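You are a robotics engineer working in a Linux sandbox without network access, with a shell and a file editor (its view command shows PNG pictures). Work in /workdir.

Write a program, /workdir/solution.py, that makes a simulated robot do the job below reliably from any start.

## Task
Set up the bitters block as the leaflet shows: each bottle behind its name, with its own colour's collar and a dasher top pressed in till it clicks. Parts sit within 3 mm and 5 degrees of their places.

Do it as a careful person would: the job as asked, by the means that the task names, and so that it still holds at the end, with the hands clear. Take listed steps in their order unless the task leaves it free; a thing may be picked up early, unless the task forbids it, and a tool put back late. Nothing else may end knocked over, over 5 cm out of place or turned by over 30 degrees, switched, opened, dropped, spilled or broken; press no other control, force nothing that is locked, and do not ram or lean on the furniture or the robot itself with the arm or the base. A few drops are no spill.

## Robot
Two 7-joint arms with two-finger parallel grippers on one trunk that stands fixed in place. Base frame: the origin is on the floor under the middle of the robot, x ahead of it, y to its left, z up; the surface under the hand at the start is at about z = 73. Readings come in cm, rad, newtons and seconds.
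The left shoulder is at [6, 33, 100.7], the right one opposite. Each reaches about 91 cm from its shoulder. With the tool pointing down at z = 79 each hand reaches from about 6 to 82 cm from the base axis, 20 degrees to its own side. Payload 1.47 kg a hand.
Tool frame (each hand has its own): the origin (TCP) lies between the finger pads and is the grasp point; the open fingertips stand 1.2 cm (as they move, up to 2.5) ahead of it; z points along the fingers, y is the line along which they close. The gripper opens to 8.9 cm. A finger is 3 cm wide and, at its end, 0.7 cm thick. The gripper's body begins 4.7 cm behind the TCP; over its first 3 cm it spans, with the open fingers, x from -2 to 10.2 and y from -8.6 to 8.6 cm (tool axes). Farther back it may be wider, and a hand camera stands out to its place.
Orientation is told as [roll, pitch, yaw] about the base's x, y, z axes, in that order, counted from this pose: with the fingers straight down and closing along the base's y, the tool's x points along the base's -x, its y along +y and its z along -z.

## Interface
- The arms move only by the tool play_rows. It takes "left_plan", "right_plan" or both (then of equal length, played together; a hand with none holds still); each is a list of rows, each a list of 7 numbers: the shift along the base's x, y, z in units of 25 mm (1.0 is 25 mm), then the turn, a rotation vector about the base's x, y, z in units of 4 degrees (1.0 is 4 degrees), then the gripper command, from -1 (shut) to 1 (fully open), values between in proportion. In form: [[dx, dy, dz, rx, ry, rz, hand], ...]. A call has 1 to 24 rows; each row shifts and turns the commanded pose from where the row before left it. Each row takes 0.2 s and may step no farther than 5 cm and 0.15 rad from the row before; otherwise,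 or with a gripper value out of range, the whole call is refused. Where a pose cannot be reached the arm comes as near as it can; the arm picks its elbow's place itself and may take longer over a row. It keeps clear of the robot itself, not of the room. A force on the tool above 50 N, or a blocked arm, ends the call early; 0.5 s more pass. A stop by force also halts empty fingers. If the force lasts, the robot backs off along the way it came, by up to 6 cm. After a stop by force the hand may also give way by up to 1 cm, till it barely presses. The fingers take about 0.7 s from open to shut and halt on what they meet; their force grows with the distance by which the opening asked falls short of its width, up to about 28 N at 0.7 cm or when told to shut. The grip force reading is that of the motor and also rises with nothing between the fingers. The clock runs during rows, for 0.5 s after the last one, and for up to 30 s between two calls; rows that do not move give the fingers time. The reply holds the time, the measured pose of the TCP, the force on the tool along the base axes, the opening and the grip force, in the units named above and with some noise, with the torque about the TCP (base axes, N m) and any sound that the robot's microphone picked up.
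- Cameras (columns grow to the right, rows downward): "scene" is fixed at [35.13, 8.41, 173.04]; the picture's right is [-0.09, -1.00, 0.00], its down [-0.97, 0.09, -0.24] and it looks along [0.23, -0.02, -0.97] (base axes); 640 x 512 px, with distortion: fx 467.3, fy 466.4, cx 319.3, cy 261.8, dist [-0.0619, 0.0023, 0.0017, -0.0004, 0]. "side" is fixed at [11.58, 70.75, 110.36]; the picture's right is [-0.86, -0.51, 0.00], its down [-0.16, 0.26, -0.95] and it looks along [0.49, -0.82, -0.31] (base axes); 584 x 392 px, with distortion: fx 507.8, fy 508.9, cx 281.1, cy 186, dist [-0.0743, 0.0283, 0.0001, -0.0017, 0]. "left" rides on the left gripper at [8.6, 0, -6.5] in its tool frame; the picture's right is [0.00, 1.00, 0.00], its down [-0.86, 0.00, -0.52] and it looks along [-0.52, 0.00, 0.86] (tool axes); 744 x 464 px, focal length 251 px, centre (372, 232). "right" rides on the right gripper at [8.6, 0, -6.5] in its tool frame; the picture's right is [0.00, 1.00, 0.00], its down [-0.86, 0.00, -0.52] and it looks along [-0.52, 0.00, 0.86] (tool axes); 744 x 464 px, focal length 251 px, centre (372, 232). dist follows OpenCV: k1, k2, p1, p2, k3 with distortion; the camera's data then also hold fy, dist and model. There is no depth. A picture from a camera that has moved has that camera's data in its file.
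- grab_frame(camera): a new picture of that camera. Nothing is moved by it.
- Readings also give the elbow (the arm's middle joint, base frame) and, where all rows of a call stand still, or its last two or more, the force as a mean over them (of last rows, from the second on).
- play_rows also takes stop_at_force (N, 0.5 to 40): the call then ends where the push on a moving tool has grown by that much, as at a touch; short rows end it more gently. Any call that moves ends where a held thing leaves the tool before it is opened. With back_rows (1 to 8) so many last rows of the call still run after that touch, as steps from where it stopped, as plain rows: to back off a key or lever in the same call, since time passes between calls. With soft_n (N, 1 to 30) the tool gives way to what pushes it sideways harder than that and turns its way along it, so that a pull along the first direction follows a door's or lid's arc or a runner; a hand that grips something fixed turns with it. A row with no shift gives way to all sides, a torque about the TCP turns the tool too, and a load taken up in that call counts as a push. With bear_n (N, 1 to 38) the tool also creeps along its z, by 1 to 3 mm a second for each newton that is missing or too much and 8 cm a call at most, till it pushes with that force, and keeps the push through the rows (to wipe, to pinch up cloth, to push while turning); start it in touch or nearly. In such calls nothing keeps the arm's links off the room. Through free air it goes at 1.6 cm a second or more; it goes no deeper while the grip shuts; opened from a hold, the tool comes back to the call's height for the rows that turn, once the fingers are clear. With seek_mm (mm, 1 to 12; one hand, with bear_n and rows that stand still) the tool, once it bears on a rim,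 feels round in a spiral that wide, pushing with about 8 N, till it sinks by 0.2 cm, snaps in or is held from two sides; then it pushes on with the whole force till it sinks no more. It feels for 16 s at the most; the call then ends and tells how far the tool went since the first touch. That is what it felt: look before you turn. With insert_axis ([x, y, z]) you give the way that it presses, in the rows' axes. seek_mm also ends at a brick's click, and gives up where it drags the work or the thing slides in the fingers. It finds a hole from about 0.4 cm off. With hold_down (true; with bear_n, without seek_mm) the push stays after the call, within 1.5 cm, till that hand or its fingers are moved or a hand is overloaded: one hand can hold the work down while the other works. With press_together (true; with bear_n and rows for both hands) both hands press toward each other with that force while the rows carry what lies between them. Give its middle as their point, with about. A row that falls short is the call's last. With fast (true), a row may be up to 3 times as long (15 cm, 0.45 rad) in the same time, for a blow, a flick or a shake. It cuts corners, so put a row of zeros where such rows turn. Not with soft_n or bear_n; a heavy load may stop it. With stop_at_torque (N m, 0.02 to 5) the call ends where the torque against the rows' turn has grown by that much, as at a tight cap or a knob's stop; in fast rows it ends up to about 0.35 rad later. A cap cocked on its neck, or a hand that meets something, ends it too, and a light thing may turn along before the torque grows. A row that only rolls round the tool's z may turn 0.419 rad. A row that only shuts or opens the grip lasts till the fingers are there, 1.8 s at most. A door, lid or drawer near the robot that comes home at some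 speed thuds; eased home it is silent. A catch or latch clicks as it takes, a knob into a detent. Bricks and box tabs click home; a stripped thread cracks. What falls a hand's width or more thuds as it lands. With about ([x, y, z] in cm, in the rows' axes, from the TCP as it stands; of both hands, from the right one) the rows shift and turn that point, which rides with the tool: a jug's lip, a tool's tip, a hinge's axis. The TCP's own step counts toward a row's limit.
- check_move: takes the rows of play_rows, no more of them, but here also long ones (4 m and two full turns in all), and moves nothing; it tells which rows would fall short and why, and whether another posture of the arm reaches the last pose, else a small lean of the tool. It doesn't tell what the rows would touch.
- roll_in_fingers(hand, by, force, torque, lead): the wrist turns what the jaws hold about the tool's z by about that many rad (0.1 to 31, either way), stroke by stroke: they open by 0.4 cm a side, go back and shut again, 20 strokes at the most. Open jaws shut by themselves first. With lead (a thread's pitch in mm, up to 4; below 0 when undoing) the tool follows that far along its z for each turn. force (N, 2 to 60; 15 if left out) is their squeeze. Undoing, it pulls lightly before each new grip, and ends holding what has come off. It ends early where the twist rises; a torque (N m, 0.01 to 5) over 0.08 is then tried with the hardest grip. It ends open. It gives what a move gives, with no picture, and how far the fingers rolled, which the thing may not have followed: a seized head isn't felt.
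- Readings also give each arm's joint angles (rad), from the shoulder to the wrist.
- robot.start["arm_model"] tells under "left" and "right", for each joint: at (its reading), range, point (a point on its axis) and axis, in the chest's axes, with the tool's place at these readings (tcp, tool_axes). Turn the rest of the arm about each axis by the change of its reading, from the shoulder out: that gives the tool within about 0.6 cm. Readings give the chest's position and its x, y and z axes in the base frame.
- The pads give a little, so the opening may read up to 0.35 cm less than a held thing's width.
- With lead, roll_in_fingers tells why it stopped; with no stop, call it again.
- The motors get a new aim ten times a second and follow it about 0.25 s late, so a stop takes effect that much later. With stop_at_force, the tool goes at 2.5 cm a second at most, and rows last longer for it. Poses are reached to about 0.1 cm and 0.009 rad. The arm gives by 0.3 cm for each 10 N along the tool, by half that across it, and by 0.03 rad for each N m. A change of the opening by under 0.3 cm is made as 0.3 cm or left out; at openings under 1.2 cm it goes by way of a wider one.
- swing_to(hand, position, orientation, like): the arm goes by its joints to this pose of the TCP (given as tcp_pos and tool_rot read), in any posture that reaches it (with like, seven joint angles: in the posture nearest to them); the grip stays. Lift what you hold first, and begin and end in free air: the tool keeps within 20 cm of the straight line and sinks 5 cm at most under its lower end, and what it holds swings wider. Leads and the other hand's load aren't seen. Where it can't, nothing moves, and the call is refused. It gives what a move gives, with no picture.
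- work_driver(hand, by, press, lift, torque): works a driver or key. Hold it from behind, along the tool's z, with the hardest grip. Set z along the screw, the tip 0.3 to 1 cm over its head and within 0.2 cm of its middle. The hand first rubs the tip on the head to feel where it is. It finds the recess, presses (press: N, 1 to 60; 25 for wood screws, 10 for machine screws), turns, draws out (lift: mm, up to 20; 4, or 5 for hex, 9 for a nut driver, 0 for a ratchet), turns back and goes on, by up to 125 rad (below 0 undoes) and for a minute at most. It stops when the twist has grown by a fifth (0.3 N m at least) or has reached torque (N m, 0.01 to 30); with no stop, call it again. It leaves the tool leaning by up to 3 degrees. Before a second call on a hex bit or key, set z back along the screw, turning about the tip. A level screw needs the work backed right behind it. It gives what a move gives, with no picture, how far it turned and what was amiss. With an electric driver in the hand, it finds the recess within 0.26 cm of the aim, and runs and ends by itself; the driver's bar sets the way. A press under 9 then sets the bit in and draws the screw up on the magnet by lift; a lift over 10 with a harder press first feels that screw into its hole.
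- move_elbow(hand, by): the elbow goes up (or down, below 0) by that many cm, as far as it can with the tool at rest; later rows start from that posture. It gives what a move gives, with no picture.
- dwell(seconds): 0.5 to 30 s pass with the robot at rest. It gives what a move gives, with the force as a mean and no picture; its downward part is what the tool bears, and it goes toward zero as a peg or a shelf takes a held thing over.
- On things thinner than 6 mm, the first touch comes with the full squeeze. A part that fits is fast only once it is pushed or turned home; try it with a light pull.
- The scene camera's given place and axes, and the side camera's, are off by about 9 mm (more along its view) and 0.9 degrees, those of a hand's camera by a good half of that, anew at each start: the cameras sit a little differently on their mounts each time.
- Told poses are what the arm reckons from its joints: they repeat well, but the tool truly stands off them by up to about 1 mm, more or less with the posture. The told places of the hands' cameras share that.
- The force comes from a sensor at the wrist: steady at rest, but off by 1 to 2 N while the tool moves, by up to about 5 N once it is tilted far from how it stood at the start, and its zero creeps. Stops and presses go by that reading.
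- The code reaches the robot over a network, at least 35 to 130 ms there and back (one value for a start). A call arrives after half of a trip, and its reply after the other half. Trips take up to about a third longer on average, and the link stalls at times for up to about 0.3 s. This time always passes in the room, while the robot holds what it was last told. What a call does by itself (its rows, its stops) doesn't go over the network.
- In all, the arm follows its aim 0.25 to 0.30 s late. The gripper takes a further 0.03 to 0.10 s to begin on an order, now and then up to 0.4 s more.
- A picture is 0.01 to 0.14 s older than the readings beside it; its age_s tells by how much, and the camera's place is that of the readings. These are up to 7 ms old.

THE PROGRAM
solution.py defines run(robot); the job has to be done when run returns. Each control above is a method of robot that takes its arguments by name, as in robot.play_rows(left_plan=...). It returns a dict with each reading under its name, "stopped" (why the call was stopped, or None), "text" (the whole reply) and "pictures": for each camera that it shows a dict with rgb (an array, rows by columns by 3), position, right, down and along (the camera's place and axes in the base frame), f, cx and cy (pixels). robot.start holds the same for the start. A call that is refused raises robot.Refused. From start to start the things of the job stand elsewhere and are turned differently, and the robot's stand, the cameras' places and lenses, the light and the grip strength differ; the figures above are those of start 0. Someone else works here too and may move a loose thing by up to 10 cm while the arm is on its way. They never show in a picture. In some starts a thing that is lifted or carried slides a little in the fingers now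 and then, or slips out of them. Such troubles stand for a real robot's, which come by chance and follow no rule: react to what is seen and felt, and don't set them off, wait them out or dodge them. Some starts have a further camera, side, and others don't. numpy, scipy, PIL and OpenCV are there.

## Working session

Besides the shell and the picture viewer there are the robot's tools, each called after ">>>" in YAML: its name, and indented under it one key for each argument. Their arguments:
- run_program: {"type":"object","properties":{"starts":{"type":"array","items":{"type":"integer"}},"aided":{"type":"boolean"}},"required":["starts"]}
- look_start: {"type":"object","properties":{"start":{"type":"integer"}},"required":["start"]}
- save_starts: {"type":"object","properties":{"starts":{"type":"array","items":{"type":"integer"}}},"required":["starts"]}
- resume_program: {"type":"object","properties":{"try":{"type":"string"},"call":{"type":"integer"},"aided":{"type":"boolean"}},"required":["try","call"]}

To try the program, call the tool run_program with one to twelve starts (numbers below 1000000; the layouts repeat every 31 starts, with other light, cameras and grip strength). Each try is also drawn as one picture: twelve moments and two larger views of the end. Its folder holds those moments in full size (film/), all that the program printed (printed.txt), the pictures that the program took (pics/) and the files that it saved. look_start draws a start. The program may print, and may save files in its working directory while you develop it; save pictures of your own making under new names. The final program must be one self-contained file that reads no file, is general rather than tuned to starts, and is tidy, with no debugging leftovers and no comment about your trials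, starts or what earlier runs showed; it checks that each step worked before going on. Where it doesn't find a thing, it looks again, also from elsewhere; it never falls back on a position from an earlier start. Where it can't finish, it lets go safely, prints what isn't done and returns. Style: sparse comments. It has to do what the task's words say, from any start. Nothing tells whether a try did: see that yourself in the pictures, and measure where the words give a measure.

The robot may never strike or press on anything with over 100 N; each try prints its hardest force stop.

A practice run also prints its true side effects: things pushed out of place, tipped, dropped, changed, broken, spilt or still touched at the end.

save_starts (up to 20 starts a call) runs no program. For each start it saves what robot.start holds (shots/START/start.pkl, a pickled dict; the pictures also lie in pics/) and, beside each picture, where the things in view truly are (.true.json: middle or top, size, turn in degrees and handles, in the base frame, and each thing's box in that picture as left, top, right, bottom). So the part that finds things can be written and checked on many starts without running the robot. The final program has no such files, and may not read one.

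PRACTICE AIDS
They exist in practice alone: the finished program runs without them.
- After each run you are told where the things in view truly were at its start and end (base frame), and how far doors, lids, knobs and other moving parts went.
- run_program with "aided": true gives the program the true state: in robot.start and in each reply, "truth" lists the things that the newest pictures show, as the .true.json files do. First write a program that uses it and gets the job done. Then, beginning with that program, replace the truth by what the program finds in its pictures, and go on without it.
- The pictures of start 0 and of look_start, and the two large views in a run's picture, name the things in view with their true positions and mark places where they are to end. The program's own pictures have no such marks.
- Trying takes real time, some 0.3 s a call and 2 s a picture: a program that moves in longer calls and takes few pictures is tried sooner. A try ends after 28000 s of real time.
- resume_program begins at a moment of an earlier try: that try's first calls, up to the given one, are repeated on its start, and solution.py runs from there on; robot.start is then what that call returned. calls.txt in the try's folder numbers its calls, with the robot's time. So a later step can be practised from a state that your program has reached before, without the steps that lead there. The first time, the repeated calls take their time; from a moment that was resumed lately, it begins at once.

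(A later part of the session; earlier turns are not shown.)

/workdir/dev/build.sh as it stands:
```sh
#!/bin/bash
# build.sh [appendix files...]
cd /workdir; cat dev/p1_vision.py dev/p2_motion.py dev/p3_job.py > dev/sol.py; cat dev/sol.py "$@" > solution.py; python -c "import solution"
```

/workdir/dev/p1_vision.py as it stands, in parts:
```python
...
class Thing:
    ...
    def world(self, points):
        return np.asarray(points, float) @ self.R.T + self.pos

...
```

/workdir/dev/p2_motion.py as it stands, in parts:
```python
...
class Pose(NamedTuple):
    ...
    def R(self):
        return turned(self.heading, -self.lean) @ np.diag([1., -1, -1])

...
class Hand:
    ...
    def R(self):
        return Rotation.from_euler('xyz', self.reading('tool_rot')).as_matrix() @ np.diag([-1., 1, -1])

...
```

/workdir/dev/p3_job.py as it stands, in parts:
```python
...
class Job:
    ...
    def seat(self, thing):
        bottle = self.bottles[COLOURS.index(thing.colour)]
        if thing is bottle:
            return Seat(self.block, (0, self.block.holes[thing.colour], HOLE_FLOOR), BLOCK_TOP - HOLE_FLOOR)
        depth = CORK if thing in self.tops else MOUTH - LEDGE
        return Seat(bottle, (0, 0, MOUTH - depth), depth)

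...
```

```bash
cd /workdir; cat > dev/log.py <<'E'


# ---- development logging
import time as _time
np.set_printoptions(precision=2, suppress=True, linewidth=220, legacy='1.25')
_f = open('log.txt', 'w')
_S = {'truth': [], 'job': None, 'n': 0}
def log(*a):
    j = _S['job']
    print('%6.1f' % (j.readings['clock'] if j else 0), *a, file=_f, flush=True)
def _true(t):
    nm = {Block: 'bitters block', Rack: 'dasher drying rack', Bottle: f'{t.colour} dasher bottle', Collar: f'{t.colour} collar', Top: 'dasher top'}[type(t)]
    mid = t.world([0, 0, {Block: 2, Rack: 1, Bottle: 5.7, Collar: .65, Top: 2.1}[type(t)]])
    c = [x for x in _S['truth'] if x['name'] == nm]
    if not c: return ''
    x = min(c, key=lambda x: np.linalg.norm(mid - x['centre']))
    return 'err %s tilt %.0f/%s' % (mid - x['centre'], t.tilt, x['tilt'])
class _Robot:
    def __init__(s, r): s.r = r; s.start = r.start; s.Refused = r.Refused
    def __getattr__(s, k):
        def call(**kw):
            out = getattr(s.r, k)(**kw); _S['n'] += 1
            if out.get('truth') is not None and out.get('pictures'): _S['truth'] = out['truth']
            if k == 'grab_frame': log('  #%d look' % _S['n'], kw['camera'])
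            elif k == 'check_move': log('  #%d check' % _S['n'], out['text'][:300])
            else:
                h = kw.get('hand') or ('left' if 'left_plan' in kw else 'right')
                extra = {a: b for a, b in out.items() if not a.startswith(('left_', 'right_', 'chest')) and a not in ('text', 'clock', 'pictures', 'truth') and b}
                log('  #%d %s' % (_S['n'], k[:4]), h[0], len(kw.get(h + '_plan', [])), {a: b for a, b in kw.items() if 'plan' not in a} or '', np.array(out[h + '_tcp_pos']), 'F', np.array(out[h + '_contact_force']), 'w', out[h + '_width'], 'j', np.round(out[h + '_joint angles'], 1), extra or '')
            return out
        return call
def _wrap(cls, name, before=None, after=None):
    f = getattr(cls, name)
    def g(*a, **k):
        if before: log(before(*a, **k))
        t0 = _time.time()
        try: r = f(*a, **k)
        except Trouble as e:
            log('TROUBLE', name, e); raise
        if after: log(after(r, *a, **k), '(%.1fs)' % (_time.time() - t0))
        return r
    setattr(cls, name, g)
_fit = fit
def fit(*a, **k):
    r = _fit(*a, **k); _S.setdefault('q', []).append(round(r[1], 2)); return r
def _q():
    q = _S.pop('q', []); return sorted(q)[::-1][:4], len(q)
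_wrap(Job, 'locate', after=lambda r, s, t, *a, **k: f' locate {t} {r} {t.pos} q {_q()} {_true(t)}')
_wrap(Job, 'see_in_hand', after=lambda r, s, h, v: f' in hand {h.in_hand.pos} axis {h.in_hand.R[:, 2]} q {_q()} {_true(h.held)}')
_wrap(Job, 'plan', after=lambda r, s, t, seat: f'PLAN {t} {r[0]:.1f} {r[1] and r[1].name} {r[2]:.0f} {r[3]:.0f}')
_wrap(Job, 'pick', after=lambda r, s, h, *a: f' picked {r} {h.in_hand.pos if r else ""}')
_wrap(Job, 'lower', after=lambda r, s, h, seat: f' lowered short {r:.2f} heading {h.heading:.0f} lean {h.lean:.0f}')
_wrap(Job, 'press', after=lambda r, s, h, seat: f' pressed {r} {h.held.pos - seat.pos}')
_wrap(Job, 'survey', after=lambda r, s, h: f'SURVEY {h.name} {h.mount[:3]} {np.degrees(h.mount[3:])}')
_wrap(Job, 'search', before=lambda s, t: f'SEARCH {t}')
_wrap(Job, 'attempt')
_init = Job.__init__
def _i(s, r): _init(s, r); _S['job'] = s
Job.__init__ = _i
_run = run
def run(robot):
    try: _run(_Robot(robot))
    except Exception:
        import traceback; log(traceback.format_exc()); raise
E
dev/build.sh dev/log.py; rm -f log.txt
```

```text
(no output)
```

>>> run_program:
  starts: [2,4]
  aided: true

```text
start 2: the program ran to its end; ended at 79 s after 38 calls; force stops 0; side effects: bitters red is still touched; picture: runs/010_start2/film.png
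truly, at the start (base frame, cm): bitters block middle [66.6, -1.2, 75.0], turned -95.0 degrees; red dasher bottle middle [64.0, -25.3, 78.7], turned -111.0 degrees; red collar middle [48.1, 4.9, 73.6], turned -101.0 degrees; orange dasher bottle middle [71.9, 21.4, 78.7], turned -68.0 degrees; orange collar middle [50.0, 12.1, 73.6], turned -113.0 degrees; green dasher bottle middle [63.8, 21.8, 78.7], turned 122.0 degrees; green collar middle [57.5, 4.3, 73.6], turned 159.0 degrees; blue dasher bottle middle [80.2, -27.3, 78.7], turned 118.0 degrees; blue collar middle [49.7, 17.6, 73.6], turned -77.0 degrees; dasher top middle [48.3, -1.7, 75.7], turned -84.0 degrees; dasher top middle [48.8, -6.4, 75.7], turned -84.0 degrees; dasher top middle [49.4, -11.2, 75.7], turned -84.0 degrees; dasher top middle [49.9, -16.0, 75.7], turned -84.0 degrees; dasher drying rack middle [49.1, -8.8, 74.0], turned -84.0 degrees; tree arm middle [56.7, -38.3, 73.8], turned -88.0 degrees; tree arm middle [65.1, -38.3, 73.8], turned -93.0 degrees
truly, at the end (base frame, cm): bitters block middle [66.6, -1.2, 75.0], turned -95.0 degrees; red dasher bottle middle [46.8, -42.1, 95.9], turned -171.0 degrees; red collar middle [48.1, 4.9, 73.6], turned -101.0 degrees; orange dasher bottle middle [71.9, 21.4, 78.7], turned -68.0 degrees; orange collar middle [50.0, 12.1, 73.6], turned -113.0 degrees; green dasher bottle middle [63.8, 21.8, 78.7], turned 122.0 degrees; green collar middle [57.5, 4.3, 73.6], turned 159.0 degrees; blue dasher bottle middle [80.2, -27.3, 78.7], turned 118.0 degrees; blue collar middle [49.7, 17.6, 73.6], turned -77.0 degrees; dasher top middle [48.3, -1.7, 75.7], turned -84.0 degrees; dasher top middle [48.8, -6.4, 75.7], turned -84.0 degrees; dasher top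 middle [49.4, -11.2, 75.7], turned -84.0 degrees; dasher top middle [49.9, -16.0, 75.7], turned -84.0 degrees; tree arm middle [56.7, -38.3, 73.8], turned -88.0 degrees; tree arm middle [56.4, -54.2, 73.8], turned -91.0 degrees; tree arm middle [65.1, -38.3, 73.8], turned -93.0 degrees
Trying again: the right arm did not get where it should: out of reach.
Trying again: the right arm did not get where it should: out of reach.
Trying again: the right arm did not get where it should: out of reach.
Trying again: the right arm did not get where it should: out of reach.
Trying again: the right arm did not get where it should: out of reach.
Trying again: the right arm did not get where it should: out of reach.
Trying again: the right arm did not get where it should: out of reach.
Trying again: the right arm did not get where it should: out of reach.
Giving up: the red bottle could not be put in place.
Not done: red bottle, orange bottle, green bottle, blue bottle, red collar, orange collar, green collar, blue collar, red top, orange top, green top, blue top.

start 4: the program ran to its end; ended at 300 s after 203 calls; force stops 0; side effects: collar blue is still touched; picture: runs/010_start4/film.png
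truly, at the start (base frame, cm): bitters block middle [71.7, 9.3, 75.0], turned -86.0 degrees; red dasher bottle middle [63.3, -12.3, 78.7], turned -161.0 degrees; red collar middle [61.2, 29.2, 73.6], turned -94.0 degrees; orange dasher bottle middle [71.3, 31.2, 78.7], turned -93.0 degrees; orange collar middle [53.3, 36.0, 73.6], turned -93.0 degrees; green dasher bottle middle [63.8, 36.6, 78.7], turned 9.0 degrees; green collar middle [61.3, 2.7, 73.6], turned -112.0 degrees; blue dasher bottle middle [61.7, -5.1, 78.7], turned 4.0 degrees; blue collar middle [49.7, 24.5, 73.6], turned -99.0 degrees; dasher top middle [54.1, 1.7, 75.7], turned -115.0 degrees; dasher top middle [52.0, -2.7, 75.7], turned -115.0 degrees; dasher top middle [50.0, -7.0, 75.7], turned -115.0 degrees; dasher top middle [47.9, -11.3, 75.7], turned -115.0 degrees; dasher drying rack middle [51.0, -4.8, 74.0], turned -115.0 degrees; tree arm middle [56.7, -28.3, 73.8], turned -88.0 degrees; tree arm middle [65.1, -28.3, 73.8], turned -93.0 degrees
truly, at the end (base frame, cm): bitters block middle [71.7, 9.3, 75.0], turned -86.0 degrees; red dasher bottle middle [70.9, 20.5, 80.1], turned -147.0 degrees; red collar middle [70.9, 20.4, 83.6], turned -21.0 degrees; orange dasher bottle middle [71.5, 13.0, 80.1], turned -78.0 degrees; orange collar middle [71.6, 12.9, 83.6], turned -48.0 degrees; green dasher bottle middle [72.1, 5.6, 80.1], turned -66.0 degrees; green collar middle [72.1, 5.5, 83.6], turned -172.0 degrees; blue dasher bottle middle [72.6, -1.8, 80.1], turned -26.0 degrees; blue collar middle [47.7, -42.0, 99.7], turned -174.0 degrees; dasher top middle [54.1, 1.7, 75.7], turned -115.0 degrees; dasher top middle [52.0, -2.7, 75.7], turned -115.0 degrees; dasher top middle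 [50.0, -7.0, 75.7], turned -115.0 degrees; dasher top middle [47.9, -11.3, 75.7], turned -115.0 degrees; tree arm middle [56.4, -44.2, 73.8], turned -91.0 degrees; tree arm middle [56.7, -28.3, 73.8], turned -88.0 degrees; tree arm middle [65.6, -44.1, 73.8], turned -87.0 degrees
Trying again: the orange bottle did not go in.
Trying again: the red collar did not go in.
Trying again: the red collar did not go in.
Trying again: the red collar did not go in.
Trying again: the red collar did not go in.
Trying again: the blue bottle is no longer where it was.
Trying again: the blue bottle is no longer where it was.
Trying again: the blue bottle is no longer where it was.
Trying again: the blue bottle is no longer where it was.
Trying again: the blue bottle is no longer where it was.
Trying again: the blue bottle is no longer where it was.
Trying again: the blue bottle is no longer where it was.
Trying again: the blue collar did not go in.
Giving up: the blue collar could not be put in place.
Not done: blue collar, red top, orange top, green top, blue top.
```

```bash
cd /workdir; cut -c1-230 runs/010_start2/log.txt | sed -n 1,75p
```

```text
   0.0   #1 play l 15  [ 49.99  24.   100.94] F [-0.2 -0.6 -0.1] w 8.9 j [ 1.5 -0.3 -1.3  2.   0.   1.3 -1.7] {"left joints allow a turn about the tool's z of": [2.094, -4.887]}
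   3.8   #2 look left
   3.8   #3 play l 16  [ 54.03  12.   100.03] F [ 0.  -0.1  0. ] w 8.9 j [ 1.2 -0.2 -0.8  2.2 -0.   0.6 -0.2] {"left joints allow a turn about the tool's z of": [3.491, -3.316]}
   7.7   #4 look left
   7.7   #5 play l 10  [54.03  0.01 95.  ] F [-0.2  0.   0. ] w 8.9 j [ 1.2  0.3 -0.8  1.9  0.7  0.9 -1.3] {"left joints allow a turn about the tool's z of": [1.745, -4.538]}
  10.4   #6 look left
  10.4   #7 play l 24  [54.04  2.02 95.01] F [-0.1 -0.6  0. ] w 8.9 j [ 1.7  0.7 -1.3  1.7  0.5  1.1  1. ] {"left joints allow a turn about the tool's z of": [4.538, -2.269]}
  15.9   #8 look left
  15.9   #9 play l 9  [59.95 25.01 97.98] F [0.  0.3 0.1] w 8.9 j [ 1.7  0.4 -1.6  2.1  0.3  0.6  0.4] {"left joints allow a turn about the tool's z of": [3.84, -3.142]}
  18.4   #10 look left
  18.4   #11 play l 8  [ 48.03  42.   101.98] F [ 0.2 -0.6 -0.1] w 8.9 j [ 2.1  0.4 -2.5  2.3  0.4  1.  -0.5] {"left joints allow a turn about the tool's z of": [2.618, -4.014]}
  20.7  locate block True [66.5  -1.23 73.  ] q ([0.69, 0.54, 0.19], 3) err [-0.1  -0.03  0.  ] tilt 0/0 (4.7s)
  20.7  locate rack True [49.   -8.87 73.  ] q ([0.87, 0.69, 0.61], 3) err [-0.1  -0.07  0.  ] tilt 0/0 (2.2s)
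  20.7  locate red bottle True [ 64.15 -25.57  73.  ] q ([0.61, 0.6, 0.53, 0.36], 4) err [ 0.15 -0.27  0.  ] tilt 0/0 (0.5s)
  20.7  locate orange bottle True [71.77 21.39 73.  ] q ([0.53, 0.52, 0.52, 0.17], 4) err [-0.13 -0.01  0.  ] tilt 0/0 (0.5s)
  20.7  locate green bottle True [63.77 21.82 73.  ] q ([0.67, 0.66, 0.21, 0.21], 4) err [-0.03  0.02  0.  ] tilt 0/0 (0.5s)
  20.7  locate blue bottle True [ 80.42 -27.38  73.  ] q ([0.74, 0.71, 0.66, 0.27], 4) err [ 0.22 -0.08  0.  ] tilt 0/0 (0.5s)
  20.7  locate red collar True [48.03  4.86 73.  ] q ([0.87], 1) err [-0.07 -0.04  0.05] tilt 0/0 (0.1s)
  20.7  locate orange collar True [49.92 12.07 73.  ] q ([0.87, 0.81], 2) err [-0.08 -0.03  0.05] tilt 0/0 (0.2s)
  20.7  locate green collar True [57.39  4.26 73.  ] q ([0.89], 1) err [-0.11 -0.04  0.05] tilt 0/0 (0.2s)
  20.7  locate blue collar True [49.63 17.54 73.  ] q ([0.9], 1) err [-0.07 -0.06  0.05] tilt 0/0 (0.1s)
  20.7  locate red top True [ 49.78 -16.    73.6 ] q ([0.84, 0.79, 0.78, 0.73], 4) err [-0.12  0.    0.  ] tilt 0/0 (0.2s)
  20.7  locate orange top True [48.2  -1.68 73.6 ] q ([0.79, 0.78, 0.73], 3) err [-0.1   0.02 -0.  ] tilt 0/0 (0.1s)
  20.7  locate green top True [ 49.24 -11.24  73.6 ] q ([0.78, 0.73], 2) err [-0.16 -0.04  0.  ] tilt 0/0 (0.1s)
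  20.7  locate blue top True [48.71 -6.44 73.6 ] q ([0.73], 1) err [-0.09 -0.04 -0.  ] tilt 0/0 (0.1s)
  20.7 SURVEY left [-0.07 -0.6  -0.8 ] [-0.07 -0.35  0.26] (32.1s)
  20.7   #12 play r 15  [ 49.96 -24.1  101.  ] F [-0.2  0.3  0. ] w 8.9 j [ 1.3 -0.1 -1.2  2.   0.1  1.3 -1.8] {"right joints allow a turn about the tool's z of": [4.887, -2.094]}
  34.8   #13 look right
  34.8   #14 play r 16  [ 54.03 -11.93  99.99] F [-0.2  0.   0.1] w 8.9 j [ 1.1 -0.1 -0.7  2.2 -0.   0.6 -0.2] {"right joints allow a turn about the tool's z of": [3.316, -3.491]}
  38.7   #15 look right
  38.7   #16 play r 10  [54.04 -0.   95.01] F [-0.2  0.2  0. ] w 8.9 j [ 1.1  0.3 -0.7  1.9  0.7  0.9 -1.3] {"right joints allow a turn about the tool's z of": [4.538, -1.745]}
  41.4   #17 look right
  41.4   #18 play r 24  [54.05 -1.98 94.98] F [0.  0.2 0.2] w 8.9 j [ 1.6  0.6 -1.2  1.7  0.3  1.1  1.1] {"right joints allow a turn about the tool's z of": [2.269, -4.538]}
  46.9   #19 look right
  46.9   #20 play r 9  [ 59.95 -25.07  97.97] F [-0.2 -0.2 -0.2] w 8.9 j [ 1.7  0.3 -1.6  2.1  0.1  0.6  0.5] {"right joints allow a turn about the tool's z of": [3.142, -3.84]}
  49.4   #21 look right
  49.4   #22 play r 8  [ 48.04 -41.94 102.1 ] F [0.  0.5 0.4] w 8.9 j [ 2.2  0.4 -2.5  2.3  0.3  1.  -0.5] {"right joints allow a turn about the tool's z of": [4.014, -2.793]}
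  51.8  locate block True [66.67 -1.14 73.  ] q ([0.8], 1) err [ 0.07  0.06 -0.  ] tilt 0/0 (0.3s)
  51.8  locate rack True [49.1  -8.65 73.  ] q ([0.92], 1) err [-0.    0.15 -0.  ] tilt 0/0 (0.1s)
  51.8  locate red bottle True [ 64.   -25.22  73.  ] q ([0.75], 1) err [ 0.    0.08 -0.  ] tilt 0/0 (0.1s)
  51.8  locate orange bottle True [72.09 21.54 73.  ] q ([0.71], 1) err [ 0.19  0.14 -0.  ] tilt 0/0 (0.1s)
  51.8  locate green bottle True [64.05 22.06 73.  ] q ([0.76], 1) err [ 0.25  0.26 -0.  ] tilt 0/0 (0.1s)
  51.8  locate blue bottle True [ 80.24 -27.27  73.  ] q ([0.77], 1) err [ 0.04  0.03 -0.  ] tilt 0/0 (0.1s)
  51.8  locate red collar True [48.15  5.12 73.  ] q ([0.91], 1) err [0.05 0.22 0.05] tilt 0/0 (0.1s)
  51.8  locate orange collar True [50.05 12.39 73.  ] q ([0.82], 1) err [0.05 0.29 0.05] tilt 0/0 (0.1s)
  51.8  locate green collar True [57.61  4.53 73.  ] q ([0.88], 1) err [0.11 0.23 0.05] tilt 0/0 (0.1s)
  51.8  locate blue collar True [49.8 17.9 73. ] q ([0.84], 1) err [0.1  0.3  0.05] tilt 0/0 (0.1s)
  51.8  locate red top True [ 49.83 -15.86  73.6 ] q ([0.76], 1) err [-0.07  0.14  0.  ] tilt 0/0 (0.1s)
  51.8  locate orange top True [48.29 -1.54 73.6 ] q ([0.79], 1) err [-0.01  0.16 -0.  ] tilt 0/0 (0.1s)
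  51.8  locate green top True [ 49.37 -11.1   73.6 ] q ([0.77], 1) err [-0.03  0.1  -0.  ] tilt 0/0 (0.1s)
  51.8  locate blue top True [48.82 -6.31 73.6 ] q ([0.81], 1) err [ 0.02  0.09 -0.  ] tilt 0/0 (0.1s)
  51.8 SURVEY right [ 0.26 -0.68 -0.03] [-0.08  0.27 -0.38] (29.9s)
  51.8 PLAN red bottle 0.7 right 60 26 (1.4s)
  51.8   #23 play r 13  [ 64.   -25.35  92.94] F [-0.3  0.1  0. ] w 4.22 j [ 2.4 -0.4 -2.4  1.9  0.2  0.7 -1.1] {"right joints allow a turn about the tool's z of": [4.363, -2.618]}
  58.9   #24 look right
  58.9  locate red bottle True [ 64.01 -25.36  73.  ] q ([0.98], 1) err [ 0.01 -0.06 -0.  ] tilt 0/0 (0.0s)
  58.9   #25 play r 3  [ 63.91 -25.51  88.35] F [0.  0.2 0. ] w 4.22 j [ 2.5 -0.4 -2.4  2.   0.2  0.6 -1.2] {"right joints allow a turn about the tool's z of": [4.363, -2.618]}
  60.2   #26 look right
  60.2  locate red bottle True [ 64.   -25.39  73.  ] q ([0.98], 1) err [ 0.   -0.09 -0.  ] tilt 0/0 (0.0s)
  60.2   #27 play r 7 {'stop_at_force': 4} [ 63.93 -25.5   84.95] F [-0.1  0.1  0.2] w 4.22 j [ 2.5 -0.5 -2.4  2.   0.1  0.5 -1.2] {"right joints allow a turn about the tool's z of": [4.538, -2.618]}
  62.3   #28 play r 1  [ 63.91 -25.5   84.93] F [-0.1  0.4  0.2] w 2.08 j [ 2.5 -0.5 -2.4  2.   0.1  0.5 -1.2] {"right joints allow a turn about the tool's z of": [4.538, -2.618]}
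  63.3  picked True [-5.08  0.04 10.79] (10.1s)
  63.3   #29 play r 6  [ 63.9  -25.57  98.32] F [ 0.   0.2 -0.3] w 2.08 j [ 2.4 -0.3 -2.4  1.9  0.2  0.9 -1.1] {"right joints allow a turn about the tool's z of": [4.363, -2.618]}
  65.1   #30 play r 13  [67.48  8.83 98.25] F [ 0.   0.3 -0.6] w 2.08 j [ 3.1 -1.2 -1.6  1.2 -1.5  1.3  0.6] {'right hand out of reach, approached as far as the arm can': 'row 12 (row 12: joint 1 at its end (1 is at the shoulder);
  68.3 TROUBLE attempt the right arm did not get where it should: out of reach
  68.3   #31 play r 2  [67.46  8.82 98.31] F [-0.3  0.2 -0.7] w 2.08 j [ 3.1 -1.2 -1.6  1.2 -1.5  1.3  0.6] {'right hand out of reach, approached as far as the arm can': 'row 1 (row 1: joint 1 at its end (1 is at the shoulder); sh
  69.2 TROUBLE attempt the right arm did not get where it should: out of reach
  69.2   #32 play r 2  [67.46  8.84 98.29] F [-0.3  0.  -0.7] w 2.08 j [ 3.1 -1.2 -1.6  1.2 -1.5  1.3  0.6] {'right hand out of reach, approached as far as the arm can': 'row 1 (row 1: joint 1 at its end (1 is at the shoulder); sh
  70.1 TROUBLE attempt the right arm did not get where it should: out of reach
  70.1   #33 play r 2  [67.45  8.94 98.26] F [-0.1  0.1 -0.7] w 2.08 j [ 3.1 -1.2 -1.6  1.2 -1.5  1.3  0.6] {'right hand out of reach, approached as far as the arm can': 'row 1 (row 1: joint 1 at its end (1 is at the shoulder); sh
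  71.1 TROUBLE attempt the right arm did not get where it should: out of reach
  71.1   #34 play r 2  [67.44  8.94 98.26] F [-0.2  0.1 -0.8] w 2.08 j [ 3.1 -1.2 -1.6  1.2 -1.5  1.3  0.6] {'right hand out of reach, approached as far as the arm can': 'row 1 (row 1: joint 1 at its end (1 is at the shoulder); sh
  72.0 TROUBLE attempt the right arm did not get where it should: out of reach
  72.0   #35 play r 2  [67.44  8.95 98.26] F [-0.1  0.  -0.7] w 2.08 j [ 3.1 -1.2 -1.6  1.2 -1.5  1.3  0.6] {'right hand out of reach, approached as far as the arm can': 'row 1 (row 1: joint 1 at its end (1 is at the shoulder); sh
  72.8 TROUBLE attempt the right arm did not get where it should: out of reach
```

```bash
cd /workdir; cut -c1-200 runs/010_start4/log.txt | sed -n 53,215p
```

```text
  52.6 PLAN red bottle 0.6 left -60 26 (1.2s)
  52.6   #23 play l 20  [ 63.25 -12.13  92.83] F [-0.3  0.2  0.4] w 4.16 j [ 3.1 -1.  -2.   1.3 -0.9  0.9  0. ] {"left joints allow a turn about the tool's z of": [3.142, -2.967]}
  60.8   #24 look left
  60.8  locate red bottle True [ 63.16 -12.29  73.  ] q ([0.96], 1) err [-0.14  0.01 -0.  ] tilt 0/0 (0.0s)
  60.8   #25 play l 3  [ 63.02 -12.13  88.47] F [ 0.3 -0.4  0.3] w 4.16 j [ 3.1 -1.1 -2.   1.4 -1.   0.8  0. ] {"left joints allow a turn about the tool's z of": [3.142, -2.967]}
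  62.1   #26 look left
  62.1  locate red bottle True [ 63.16 -12.29  73.  ] q ([0.85], 1) err [-0.14  0.01 -0.  ] tilt 0/0 (0.0s)
  62.1   #27 play l 1  [ 63.14 -12.12  88.47] F [-0.4  0.   0.4] w 4.16 j [ 3.1 -1.1 -2.   1.4 -1.   0.8  0. ] {"left joints allow a turn about the tool's z of": [3.142, -2.967]}
  63.1   #28 play l 1  [ 63.03 -12.25  88.44] F [0.1 0.2 0.5] w 4.16 j [ 3.1 -1.1 -2.   1.4 -1.   0.8  0. ] {"left joints allow a turn about the tool's z of": [3.142, -2.967]}
  64.1   #29 play l 1  [ 63.14 -12.12  88.44] F [0.2 0.2 0.5] w 4.16 j [ 3.1 -1.1 -2.   1.4 -1.   0.8  0. ] {"left joints allow a turn about the tool's z of": [3.142, -2.967]}
  65.0   #30 play l 8 {'stop_at_force': 4} [ 63.11 -12.15  84.94] F [-0.3 -0.1  0.6] w 4.16 j [ 3.1 -1.1 -2.   1.4 -1.   0.8  0.1] {"left joints allow a turn about the tool's z of": [3.142, -2.967]}
  67.2   #31 play l 1  [ 63.08 -12.16  84.95] F [ 0.3 -0.1  0.4] w 2.03 j [ 3.1 -1.1 -2.   1.4 -1.   0.8  0.1] {"left joints allow a turn about the tool's z of": [3.142, -2.967]}
  68.2  picked True [-5.05 -0.   10.83] (13.2s)
  68.2   #32 play l 6  [ 63.12 -12.12  98.28] F [ 0.1 -0.1 -0.6] w 2.03 j [ 3.1 -1.  -1.9  1.2 -0.9  1.  -0. ] {"left joints allow a turn about the tool's z of": [3.142, -2.967]}
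  70.1   #33 play l 12  [70.7  20.54 98.34] F [ 0.1 -0.7 -0.5] w 2.03 j [ 2.3 -0.9 -1.7  1.6 -0.9  1.  -0.2] {"left joints allow a turn about the tool's z of": [2.967, -3.665]}
  73.2   #34 look left
  73.2  locate block True [71.63  9.26 73.  ] q ([0.97], 1) err [-0.07 -0.04 -0.  ] tilt 0/0 (0.2s)
  73.2   #35 play l 4  [70.77 20.45 90.18] F [-0.2 -0.3 -0.7] w 2.03 j [ 2.3 -1.  -1.8  1.7 -1.   0.8 -0.1] {"left joints allow a turn about the tool's z of": [2.967, -3.84]}
  74.9   #36 look left
  74.9  locate block True [71.62  9.22 73.  ] q ([0.86], 1) err [-0.08 -0.08 -0.  ] tilt 0/0 (0.1s)
  74.9   #37 look left
  74.9  in hand [-4.82  0.08 10.91] axis [ 0.41  0.   -0.91] q ([0.92, 0.92, 0.88, 0.87], 9) err [-0.08 -0.13 -0.04] tilt 2/0 (0.1s)
  74.9   #38 play l 2  [70.74 20.42 89.97] F [ 0.  -0.2 -0.6] w 2.03 j [ 2.3 -1.  -1.9  1.7 -1.   0.9 -0.1] {"left joints allow a turn about the tool's z of": [2.967, -3.84]}
  76.3   #39 play l 18 {'stop_at_force': 4} [70.71 20.43 86.34] F [ 0.4 -0.1  1.2] w 2.03 j [ 2.3 -1.1 -1.9  1.7 -1.   0.8 -0.1] {'stopped': "stopped in row 15 (left hand): the force on the tool chang
  79.9  lowered short 0.82 heading -45 lean 24 (4.5s)
  79.9   #40 play l 1  [70.71 20.43 86.34] F [ 0.3 -0.3  0.4] w 4.16 j [ 2.3 -1.1 -1.9  1.7 -1.   0.8 -0.1] {"left joints allow a turn about the tool's z of": [2.967, -3.84]}
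  80.9   #41 play l 2  [70.78 20.43 89.95] F [ 0.1 -0.1  0.4] w 4.16 j [ 2.3 -1.  -1.9  1.6 -1.   0.9 -0.1] {"left joints allow a turn about the tool's z of": [2.967, -3.84]}
  82.0 PLAN orange bottle 0.1 left -30 20 (1.4s)
  82.0   #42 play l 5  [71.22 31.23 92.83] F [ 0.2 -0.3 -0.1] w 4.16 j [ 2.2 -0.9 -1.9  1.6 -0.9  1.  -0. ] {"left joints allow a turn about the tool's z of": [3.142, -3.665]}
  84.7   #43 look left
  84.7  locate orange bottle True [71.15 31.12 73.  ] q ([0.97], 1) err [-0.15 -0.08 -0.  ] tilt 0/0 (0.0s)
  84.7   #44 play l 3  [71.18 31.07 88.3 ] F [-0.3  0.2  0.5] w 4.16 j [ 2.2 -1.  -1.9  1.7 -1.   0.9 -0. ] {"left joints allow a turn about the tool's z of": [3.142, -3.665]}
  86.1   #45 look left
  86.1  locate orange bottle True [71.16 31.1  73.  ] q ([0.86], 1) err [-0.14 -0.1  -0.  ] tilt 0/0 (0.1s)
  86.1   #46 play l 7 {'stop_at_force': 4} [71.16 31.06 84.9 ] F [ 0.3 -0.1  0.4] w 4.16 j [ 2.2 -1.  -2.   1.7 -1.   0.8  0. ] {"left joints allow a turn about the tool's z of": [3.142, -3.665]}
  88.3   #47 play l 1  [71.17 31.08 84.92] F [ 0.  -0.1  0.7] w 2.08 j [ 2.2 -1.  -2.   1.7 -1.   0.8  0. ] {"left joints allow a turn about the tool's z of": [3.142, -3.665]}
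  89.5  picked True [-4.09 -0.   11.2 ] (7.9s)
  89.5   #48 play l 6  [71.18 31.03 98.87] F [ 0.3  0.  -0.6] w 2.08 j [ 2.2 -0.9 -1.8  1.5 -0.8  1.1 -0.1] {"left joints allow a turn about the tool's z of": [3.142, -3.491]}
  91.4   #49 play l 7  [71.4  12.98 98.82] F [ 0.3 -0.2 -0.5] w 2.08 j [ 2.7 -0.8 -2.   1.4 -0.9  1.1  0.5] {"left joints allow a turn about the tool's z of": [3.665, -2.793]}
  93.5   #50 look left
  93.5  locate block True [71.65  9.24 73.  ] q ([0.96], 1) err [-0.05 -0.06 -0.  ] tilt 0/0 (0.0s)
  93.5   #51 play l 4  [71.29 12.85 90.15] F [-0.1  0.  -0.6] w 2.08 j [ 2.7 -0.9 -2.   1.5 -1.   0.9  0.6] {"left joints allow a turn about the tool's z of": [3.665, -2.618]}
  95.1   #52 look left
  95.1  locate block True [71.65  9.22 73.  ] q ([0.78], 1) err [-0.05 -0.08 -0.  ] tilt 0/0 (0.1s)
  95.1   #53 look left
  95.1  in hand [-3.8  -0.04 11.63] axis [ 0.28  0.01 -0.96] q ([0.92, 0.86, 0.81, 0.81], 9) err [-0.07 -0.06 -0.39] tilt 4/0 (0.2s)
  95.1   #54 play l 2  [71.82 12.81 90.42] F [-0.2 -0.4 -0.7] w 2.08 j [ 2.7 -0.9 -2.   1.4 -1.   1.1  0.5] {"left joints allow a turn about the tool's z of": [3.665, -2.793]}
  97.3   #55 play l 18 {'stop_at_force': 4} [71.86 12.9  88.31] F [-0.2  0.1 -1.2] w 2.08 j [ 2.7 -1.  -2.1  1.4 -1.   1.   0.5] {'stopped': "stopped in row 9 (left hand): the force on the tool change
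  99.8  lowered short 2.48 heading -15 lean 16 (4.0s)
  99.8 TROUBLE attempt the orange bottle did not go in
  99.8   #56 play l 5  [71.82 12.81 99.14] F [ 0.1 -0.1 -0.6] w 2.08 j [ 2.8 -0.9 -2.   1.3 -0.9  1.2  0.5] {"left joints allow a turn about the tool's z of": [3.491, -2.793]}
 102.2   #57 play l 1  [71.82 12.8  99.14] F [ 0.2 -0.3 -0.5] w 2.08 j [ 2.8 -0.9 -2.   1.3 -0.9  1.2  0.5] {"left joints allow a turn about the tool's z of": [3.491, -2.793]}
 103.1   #58 look left
 103.1  locate block True [71.61  9.27 73.  ] q ([0.93], 1) err [-0.09 -0.03 -0.  ] tilt 0/0 (0.0s)
 103.1   #59 play l 4  [71.85 12.75 90.57] F [ 0.  -0.5 -0.3] w 2.08 j [ 2.7 -0.9 -2.   1.4 -1.   1.1  0.5] {"left joints allow a turn about the tool's z of": [3.665, -2.793]}
 105.5   #60 look left
 105.5  locate block True [71.66  9.23 73.  ] q ([0.77], 1) err [-0.04 -0.07 -0.  ] tilt 0/0 (0.0s)
 105.5   #61 look left
 105.5  in hand [-3.94 -0.02 11.54] axis [ 0.3   0.   -0.95] q ([0.87, 0.85, 0.84, 0.81], 9) err [-0.3  -0.03 -0.31] tilt 1/2 (0.1s)
 105.5   #62 play l 2  [71.67 12.75 90.27] F [ 0.1 -0.5 -0.5] w 2.08 j [ 2.7 -0.9 -2.   1.4 -1.   1.   0.6] {"left joints allow a turn about the tool's z of": [3.665, -2.793]}
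 106.9   #63 play l 1  [71.78 12.86 90.2 ] F [ 0.  -0.3 -0.7] w 2.08 j [ 2.7 -0.9 -2.   1.4 -1.   1.   0.6] {"left joints allow a turn about the tool's z of": [3.665, -2.793]}
 107.8   #64 play l 18 {'stop_at_force': 4} [71.75 12.83 86.36] F [-0.1  0.1  0.6] w 2.08 j [ 2.7 -1.  -2.1  1.5 -1.   1.   0.6] {'stopped': "stopped in row 15 (left hand): the force on the tool chang
 111.5  lowered short 0.57 heading -15 lean 17 (5.7s)
 111.5   #65 play l 1  [71.75 12.83 86.36] F [ 0.3 -0.4  0.3] w 4.21 j [ 2.7 -1.  -2.1  1.5 -1.   1.   0.6] {"left joints allow a turn about the tool's z of": [3.665, -2.618]}
 112.5   #66 play l 2  [71.78 12.86 89.86] F [ 0.3 -0.1  0. ] w 4.21 j [ 2.7 -0.9 -2.   1.4 -1.   1.   0.5] {"left joints allow a turn about the tool's z of": [3.665, -2.618]}
 113.5 PLAN green bottle 0.2 left 45 20 (1.0s)
 113.5   #67 play l 13  [63.65 36.73 92.91] F [ 0.3 -0.4  0.2] w 4.21 j [ 2.2 -0.5 -2.1  1.9 -0.9  1.   1.3] {"left joints allow a turn about the tool's z of": [4.538, -1.92]}
 117.7   #68 look left
 117.7  locate green bottle True [63.6  36.57 73.  ] q ([0.79], 1) err [-0.2  -0.03 -0.  ] tilt 0/0 (0.0s)
 117.7   #69 play l 3  [63.67 36.54 88.33] F [ 0.  -1.   0.4] w 4.21 j [ 2.2 -0.5 -2.1  1.9 -1.   0.9  1.4] {"left joints allow a turn about the tool's z of": [4.538, -1.745]}
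 119.1   #70 look left
 119.1  locate green bottle True [63.62 36.61 73.  ] q ([0.76], 1) err [-0.18  0.01 -0.  ] tilt 0/0 (0.0s)
 119.1   #71 play l 1  [63.65 36.68 88.36] F [ 0.3 -0.2 -0.1] w 4.21 j [ 2.2 -0.5 -2.1  1.9 -1.   0.9  1.4] {"left joints allow a turn about the tool's z of": [4.538, -1.745]}
 120.0   #72 play l 1  [63.63 36.58 88.37] F [ 0.  -0.6 -0.1] w 4.21 j [ 2.2 -0.5 -2.1  1.9 -1.   0.9  1.4] {"left joints allow a turn about the tool's z of": [4.538, -1.745]}
 120.9   #73 play l 8 {'stop_at_force': 4} [63.6  36.56 84.81] F [ 0.  -0.4  0.4] w 4.21 j [ 2.3 -0.6 -2.2  2.  -1.   0.8  1.5] {"left joints allow a turn about the tool's z of": [4.538, -1.745]}
 123.1   #74 play l 1  [63.6  36.57 84.82] F [ 0.1 -0.2  0.2] w 2.0 j [ 2.3 -0.6 -2.2  2.  -1.   0.8  1.5] {"left joints allow a turn about the tool's z of": [4.538, -1.745]}
 124.3  picked True [-3.98  0.02 11.13] (10.5s)
 124.3   #75 play l 6  [63.6  36.64 98.64] F [ 0.1 -0.8 -0.5] w 2.0 j [ 2.1 -0.4 -2.   1.8 -0.7  1.   1.2] {"left joints allow a turn about the tool's z of": [4.538, -1.92]}
 126.9   #76 play l 15  [71.9   5.56 98.67] F [-0.2 -0.3 -0.4] w 2.0 j [ 2.9 -0.9 -1.9  1.2 -0.9  1.2  0.3] {"left joints allow a turn about the tool's z of": [3.316, -2.967]}
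 130.7   #77 look left
 130.7  locate block True [71.69  9.22 73.  ] q ([0.84], 1) err [-0.01 -0.08 -0.  ] tilt 0/0 (0.1s)
 130.7   #78 play l 4  [71.89  5.55 90.26] F [-0.2 -0.2 -0.2] w 2.0 j [ 2.8 -1.  -2.   1.3 -1.   1.   0.3] {"left joints allow a turn about the tool's z of": [3.491, -2.793]}
 133.0   #79 look left
 133.0  locate block True [71.68  9.21 73.  ] q ([0.81], 1) err [-0.02 -0.09 -0.  ] tilt 0/0 (0.0s)
 133.0   #80 look left
 133.0  in hand [-3.95  0.06 11.03] axis [ 0.35 -0.   -0.94] q ([0.94, 0.92, 0.73, 0.72], 9) err [-0.08 -0.04  0.15] tilt 1/0 (0.2s)
 133.0   #81 play l 1  [71.87  5.7  89.7 ] F [-0.1 -0.4 -0.6] w 2.0 j [ 2.8 -1.  -2.   1.4 -1.1  1.   0.4] {"left joints allow a turn about the tool's z of": [3.491, -2.793]}
 134.4   #82 play l 1  [71.87  5.69 89.66] F [-0.1 -0.5 -0.2] w 2.0 j [ 2.8 -1.  -2.   1.4 -1.1  1.   0.4] {"left joints allow a turn about the tool's z of": [3.491, -2.793]}
 135.2   #83 play l 1  [71.78  5.56 89.63] F [-0.1 -0.5  0. ] w 2.0 j [ 2.8 -1.  -2.   1.4 -1.1  1.   0.4] {"left joints allow a turn about the tool's z of": [3.491, -2.793]}
 136.1   #84 play l 1  [71.79  5.57 89.63] F [ 0.  -0.8 -0.2] w 2.0 j [ 2.8 -1.  -2.   1.4 -1.1  1.   0.4] {"left joints allow a turn about the tool's z of": [3.491, -2.793]}
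 136.9   #85 play l 18 {'stop_at_force': 4} [71.87  5.61 86.22] F [ 0.1 -0.1  0.7] w 2.0 j [ 2.8 -1.  -2.1  1.4 -1.1  0.9  0.4] {'stopped': "stopped in row 15 (left hand): the force on the tool change
 140.6  lowered short 0.91 heading -30 lean 21 (5.7s)
 140.6   #86 play l 1  [71.87  5.61 86.21] F [ 0.1 -0.5  0.6] w 4.16 j [ 2.8 -1.  -2.1  1.4 -1.1  0.9  0.4] {"left joints allow a turn about the tool's z of": [3.491, -2.793]}
 141.6   #87 play l 3  [71.85  5.67 89.8 ] F [-0.3 -0.3  0.4] w 4.16 j [ 2.8 -1.  -2.   1.4 -1.   1.   0.4] {"left joints allow a turn about the tool's z of": [3.491, -2.793]}
 143.6 PLAN blue bottle 0.1 left 0 26 (1.0s)
 143.6   #88 play l 7  [61.36 -5.11 92.93] F [-0.1 -1.1  0.1] w 4.16 j [ 3.  -0.8 -2.1  1.6 -1.2  1.1  1.3] {"left joints allow a turn about the tool's z of": [4.363, -1.745]}
 146.7   #89 look left
 146.7  locate blue bottle True [61.51 -5.06 73.  ] q ([0.91], 1) err [-0.19  0.04 -0.  ] tilt 0/0 (0.0s)
 146.7   #90 play l 3  [61.4  -4.97 88.38] F [ 0.  -0.4  0.6] w 4.16 j [ 3.  -0.9 -2.1  1.6 -1.3  1.   1.4] {"left joints allow a turn about the tool's z of": [4.363, -1.571]}
 148.2   #91 look left
 148.2  locate blue bottle True [61.51 -5.09 73.  ] q ([0.88], 1) err [-0.19  0.01 -0.  ] tilt 0/0 (0.0s)
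 148.2   #92 play l 1  [61.39 -5.1  88.39] F [ 0.3 -0.5  0.4] w 4.16 j [ 3.  -0.9 -2.1  1.6 -1.3  1.   1.4] {"left joints allow a turn about the tool's z of": [4.363, -1.571]}
 149.2   #93 play l 7 {'stop_at_force': 4} [61.35 -5.11 84.89] F [ 0.1 -0.4  0.1] w 4.16 j [ 3.1 -0.9 -2.1  1.6 -1.3  1.   1.4] {"left joints allow a turn about the tool's z of": [4.363, -1.571]}
 151.4   #94 play l 1  [61.36 -5.13 84.91] F [ 0.1 -0.4 -0.1] w 2.03 j [ 3.1 -0.9 -2.1  1.6 -1.3  1.   1.4] {"left joints allow a turn about the tool's z of": [4.363, -1.571]}
 152.6  picked True [-5.07  0.02 10.78] (8.8s)
 152.6   #95 play l 6  [61.31 -5.15 98.84] F [ 0.1 -0.3 -1.1] w 2.03 j [ 3.  -0.8 -1.9  1.5 -1.2  1.2  1.2] {"left joints allow a turn about the tool's z of": [4.189, -1.745]}
 154.4   #96 play l 7  [72.43 -1.73 98.83] F [-0.1 -0.2 -0.5] w 2.03 j [ 3.  -1.  -1.9  1.1 -1.1  1.1  0.4] {"left joints allow a turn about the tool's z of": [3.491, -2.618]}
 157.3   #97 look left
 157.3  locate block True [71.7   9.22 73.  ] q ([0.65], 1) err [ 0.   -0.08 -0.  ] tilt 0/0 (0.1s)
 157.3   #98 play l 4  [72.34 -1.78 90.28] F [-0.2 -0.3 -0.1] w 2.03 j [ 3.  -1.1 -1.9  1.3 -1.2  1.   0.5] {"left joints allow a turn about the tool's z of": [3.491, -2.618]}
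 158.9   #99 look left
 158.9  locate block True [71.7   9.22 73.  ] q ([0.71], 1) err [ 0.   -0.08 -0.  ] tilt 0/0 (0.0s)
 158.9   #100 look left
 158.9  in hand [-4.98  0.   10.69] axis [ 0.44  0.   -0.9 ] q ([1.0, 1.0, 0.96, 0.78], 9) err [-0.1  -0.04  0.08] tilt 1/0 (0.1s)
 158.9   #101 play l 1  [72.23 -1.72 89.8 ] F [-0.1 -0.7  0.1] w 2.03 j [ 2.9 -1.1 -1.9  1.3 -1.2  1.   0.5] {"left joints allow a turn about the tool's z of": [3.491, -2.618]}
 160.1   #102 play l 18 {'stop_at_force': 4} [72.23 -1.74 86.33] F [ 0.7 -0.5  0.7] w 2.03 j [ 2.9 -1.2 -2.   1.3 -1.3  0.9  0.5] {'stopped': "stopped in row 15 (left hand): the force on the tool chan
 163.7  lowered short 0.94 heading -30 lean 26 (5.1s)
 163.7   #103 play l 1  [72.24 -1.74 86.32] F [ 0.1 -0.3  0.6] w 4.16 j [ 2.9 -1.2 -2.   1.3 -1.3  0.9  0.5] {"left joints allow a turn about the tool's z of": [3.491, -2.618]}
 165.0   #104 play l 2  [72.14 -1.68 89.88] F [ 0.1 -0.7 -0.1] w 4.16 j [ 2.9 -1.1 -1.9  1.3 -1.2  1.   0.5] {"left joints allow a turn about the tool's z of": [3.491, -2.618]}
 166.0 PLAN red collar 0.4 left -60 20 (1.0s)
 166.0   #105 play l 12  [61.13 29.16 90.  ] F [ 0.  -0.1  0.5] w 4.47 j [ 1.9 -1.1 -1.6  1.9 -1.   1.1 -0.4] {"left joints allow a turn about the tool's z of": [2.618, -4.189]}
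 169.9   #106 look left
 169.9  locate red collar True [61.07 29.17 73.  ] q ([1.0], 1) err [-0.13 -0.03  0.05] tilt 0/0 (0.0s)
 169.9   #107 play l 5  [61.07 29.18 79.5 ] F [-0.5 -0.3  0.6] w 4.47 j [ 2.  -1.2 -1.8  2.  -1.2  0.9 -0.4] {"left joints allow a turn about the tool's z of": [2.618, -4.538]}
 171.8   #108 look left
 171.8  locate red collar True [61.05 29.16 73.  ] q ([0.98], 1) err [-0.15 -0.04  0.05] tilt 0/0 (0.0s)
 171.8   #109 play l 7 {'stop_at_force': 4} [61.15 29.17 76.  ] F [ 0.3 -0.4  0.5] w 4.47 j [ 2.  -1.3 -1.9  2.  -1.3  0.9 -0.4] {"left joints allow a turn about the tool's z of": [2.618, -4.538]}
 173.9   #110 play l 1  [61.16 29.18 76.  ] F [ 0.4 -0.3  0.5] w 2.99 j [ 2.  -1.3 -1.9  2.  -1.3  0.9 -0.4] {"left joints allow a turn about the tool's z of": [2.618, -4.538]}
 174.9  picked True [-1.06 -0.    2.81] (8.2s)
 174.9   #111 play l 6  [61.1  29.31 89.86] F [-0.1 -0.4  0.3] w 2.99 j [ 1.9 -1.1 -1.6  1.9 -1.   1.1 -0.4] {"left joints allow a turn about the tool's z of": [2.618, -4.189]}
 177.6   #112 play l 7  [67.73 22.07 91.27] F [ 0.  -0.4  0.3] w 2.99 j [ 2.2 -1.  -1.7  1.8 -1.1  1.   0.2] {"left joints allow a turn about the tool's z of": [3.316, -3.491]}
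 179.7   #113 look left
 179.7  locate block True [71.59  9.25 73.  ] q ([0.74], 1) err [-0.11 -0.05 -0.  ] tilt 0/0 (0.1s)
 179.7  locate red bottle True [70.93 20.26 73.6 ] q ([0.53], 1) err [ 0.03 -0.24 -0.8 ] tilt 0/0 (0.0s)
 179.7   #114 look left
 179.7  in hand [-1.07  0.03  2.76] axis [ 0.36 -0.   -0.93] q ([0.99, 0.99, 0.99, 0.99], 9) err [-0.13 -0.02  0.06] tilt 1/0 (0.1s)
 179.7   #115 play l 3  [70.95 20.27 89.05] F [ 0.  -0.4  0.6] w 2.99 j [ 2.4 -1.  -1.8  1.6 -1.1  1.   0.2] {"left joints allow a turn about the tool's z of": [3.316, -3.316]}
 182.1   #116 play l 16 {'stop_at_force': 4} [70.98 20.29 88.78] F [0.  0.  0.7] w 2.99 j [ 2.4 -1.  -1.8  1.6 -1.1  1.   0.2] {'stopped': "stopped in row 4 (left hand): the force on the tool changed 
 183.4  lowered short 3.62 heading -30 lean 21 (2.2s)
 183.4 TROUBLE attempt the red collar did not go in
 183.4   #117 play l 2  [70.97 20.25 89.85] F [ 0.3 -0.2  0.4] w 2.99 j [ 2.4 -1.  -1.8  1.6 -1.1  1.   0.2] {"left joints allow a turn about the tool's z of": [3.316, -3.316]}
 185.2   #118 play l 10  [67.18 19.27 91.28] F [ 0.1 -0.7  0.5] w 2.99 j [ 2.5 -0.8 -1.9  1.7 -1.1  1.   1.2] {"left joints allow a turn about the tool's z of": [4.189, -2.094]}
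 188.0   #119 look left
 188.0  locate block True [71.58  9.29 73.  ] q ([0.8], 1) err [-0.12 -0.01 -0.  ] tilt 0/0 (0.1s)
 188.0  locate red bottle True [70.91 20.37 73.6 ] q ([0.58], 1) err [ 0.01 -0.13 -0.8 ] tilt 0/0 (0.0s)
 188.0   #120 look left
 188.0  in hand [-1.06 -0.02  2.73] axis [ 0.36 -0.   -0.93] q ([0.98, 0.98, 0.98, 0.98], 9) err [-0.14 -0.   -0.  ] tilt 1/1 (0.2s)
 188.0   #121 play l 3  [70.96 20.39 89.05] F [ 0.2 -0.2  0.1] w 2.99 j [ 2.6 -0.9 -2.   1.6 -1.2  1.   1.1] {"left joints allow a turn about the tool's z of": [4.189, -2.094]}
 190.5   #122 play l 1  [70.96 20.38 89.02] F [ 0.3 -0.5  0. ] w 2.99 j [ 2.6 -0.9 -2.   1.6 -1.2  1.   1.1] {"left joints allow a turn about the tool's z of": [4.189, -2.094]}
 191.3   #123 play l 16 {'stop_at_force': 4} [70.93 20.38 88.81] F [-0.2 -0.5  0.5] w 2.99 j [ 2.6 -0.9 -2.   1.6 -1.2  1.   1.1] {'stopped': "stopped in row 4 (left hand): the force on the tool chang
 192.6  lowered short 3.68 heading 15 lean 21 (2.2s)
 192.6 TROUBLE attempt the red collar did not go in
 192.6   #124 play l 2  [70.96 20.37 89.88] F [-0.3 -0.6 -0.1] w 2.99 j [ 2.6 -0.9 -2.   1.6 -1.2  1.   1.1] {"left joints allow a turn about the tool's z of": [4.189, -2.094]}
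 193.7   #125 play l 3  [67.06 19.3  91.2 ] F [-0.5 -0.4  0.4] w 2.99 j [ 2.5 -0.8 -1.9  1.8 -1.1  1.   1.2] {"left joints allow a turn about the tool's z of": [4.189, -2.094]}
 195.0   #126 look left
 195.0  locate block True [71.59  9.26 73.  ] q ([0.76], 1) err [-0.11 -0.04 -0.  ] tilt 0/0 (0.1s)
 195.0  locate red bottle True [70.9  20.35 73.6 ] q ([0.57], 1) err [-0.   -0.15 -0.8 ] tilt 0/0 (0.0s)
 195.0   #127 look left
 195.0  in hand [-1.05  0.    2.74] axis [ 0.37 -0.   -0.93] q ([0.99, 0.99, 0.99, 0.99], 9) err [-0.12 -0.09  0.01] tilt 0/1 (0.2s)
 195.0   #128 play l 3  [70.91 20.33 88.96] F [-0.1 -0.8  0.3] w 2.99 j [ 2.6 -0.9 -2.   1.6 -1.2  1.   1.1] {"left joints allow a turn about the tool's z of": [4.189, -2.094]}
 196.7   #129 play l 16 {'stop_at_force': 4} [70.91 20.39 88.78] F [-0.1 -0.5  1.1] w 2.99 j [ 2.6 -0.9 -2.   1.6 -1.2  1.   1.2] {'stopped': "stopped in row 3 (left hand): the force on the tool chang
 197.8  lowered short 3.64 heading 15 lean 22 (2.0s)
 197.8 TROUBLE attempt the red collar did not go in
```

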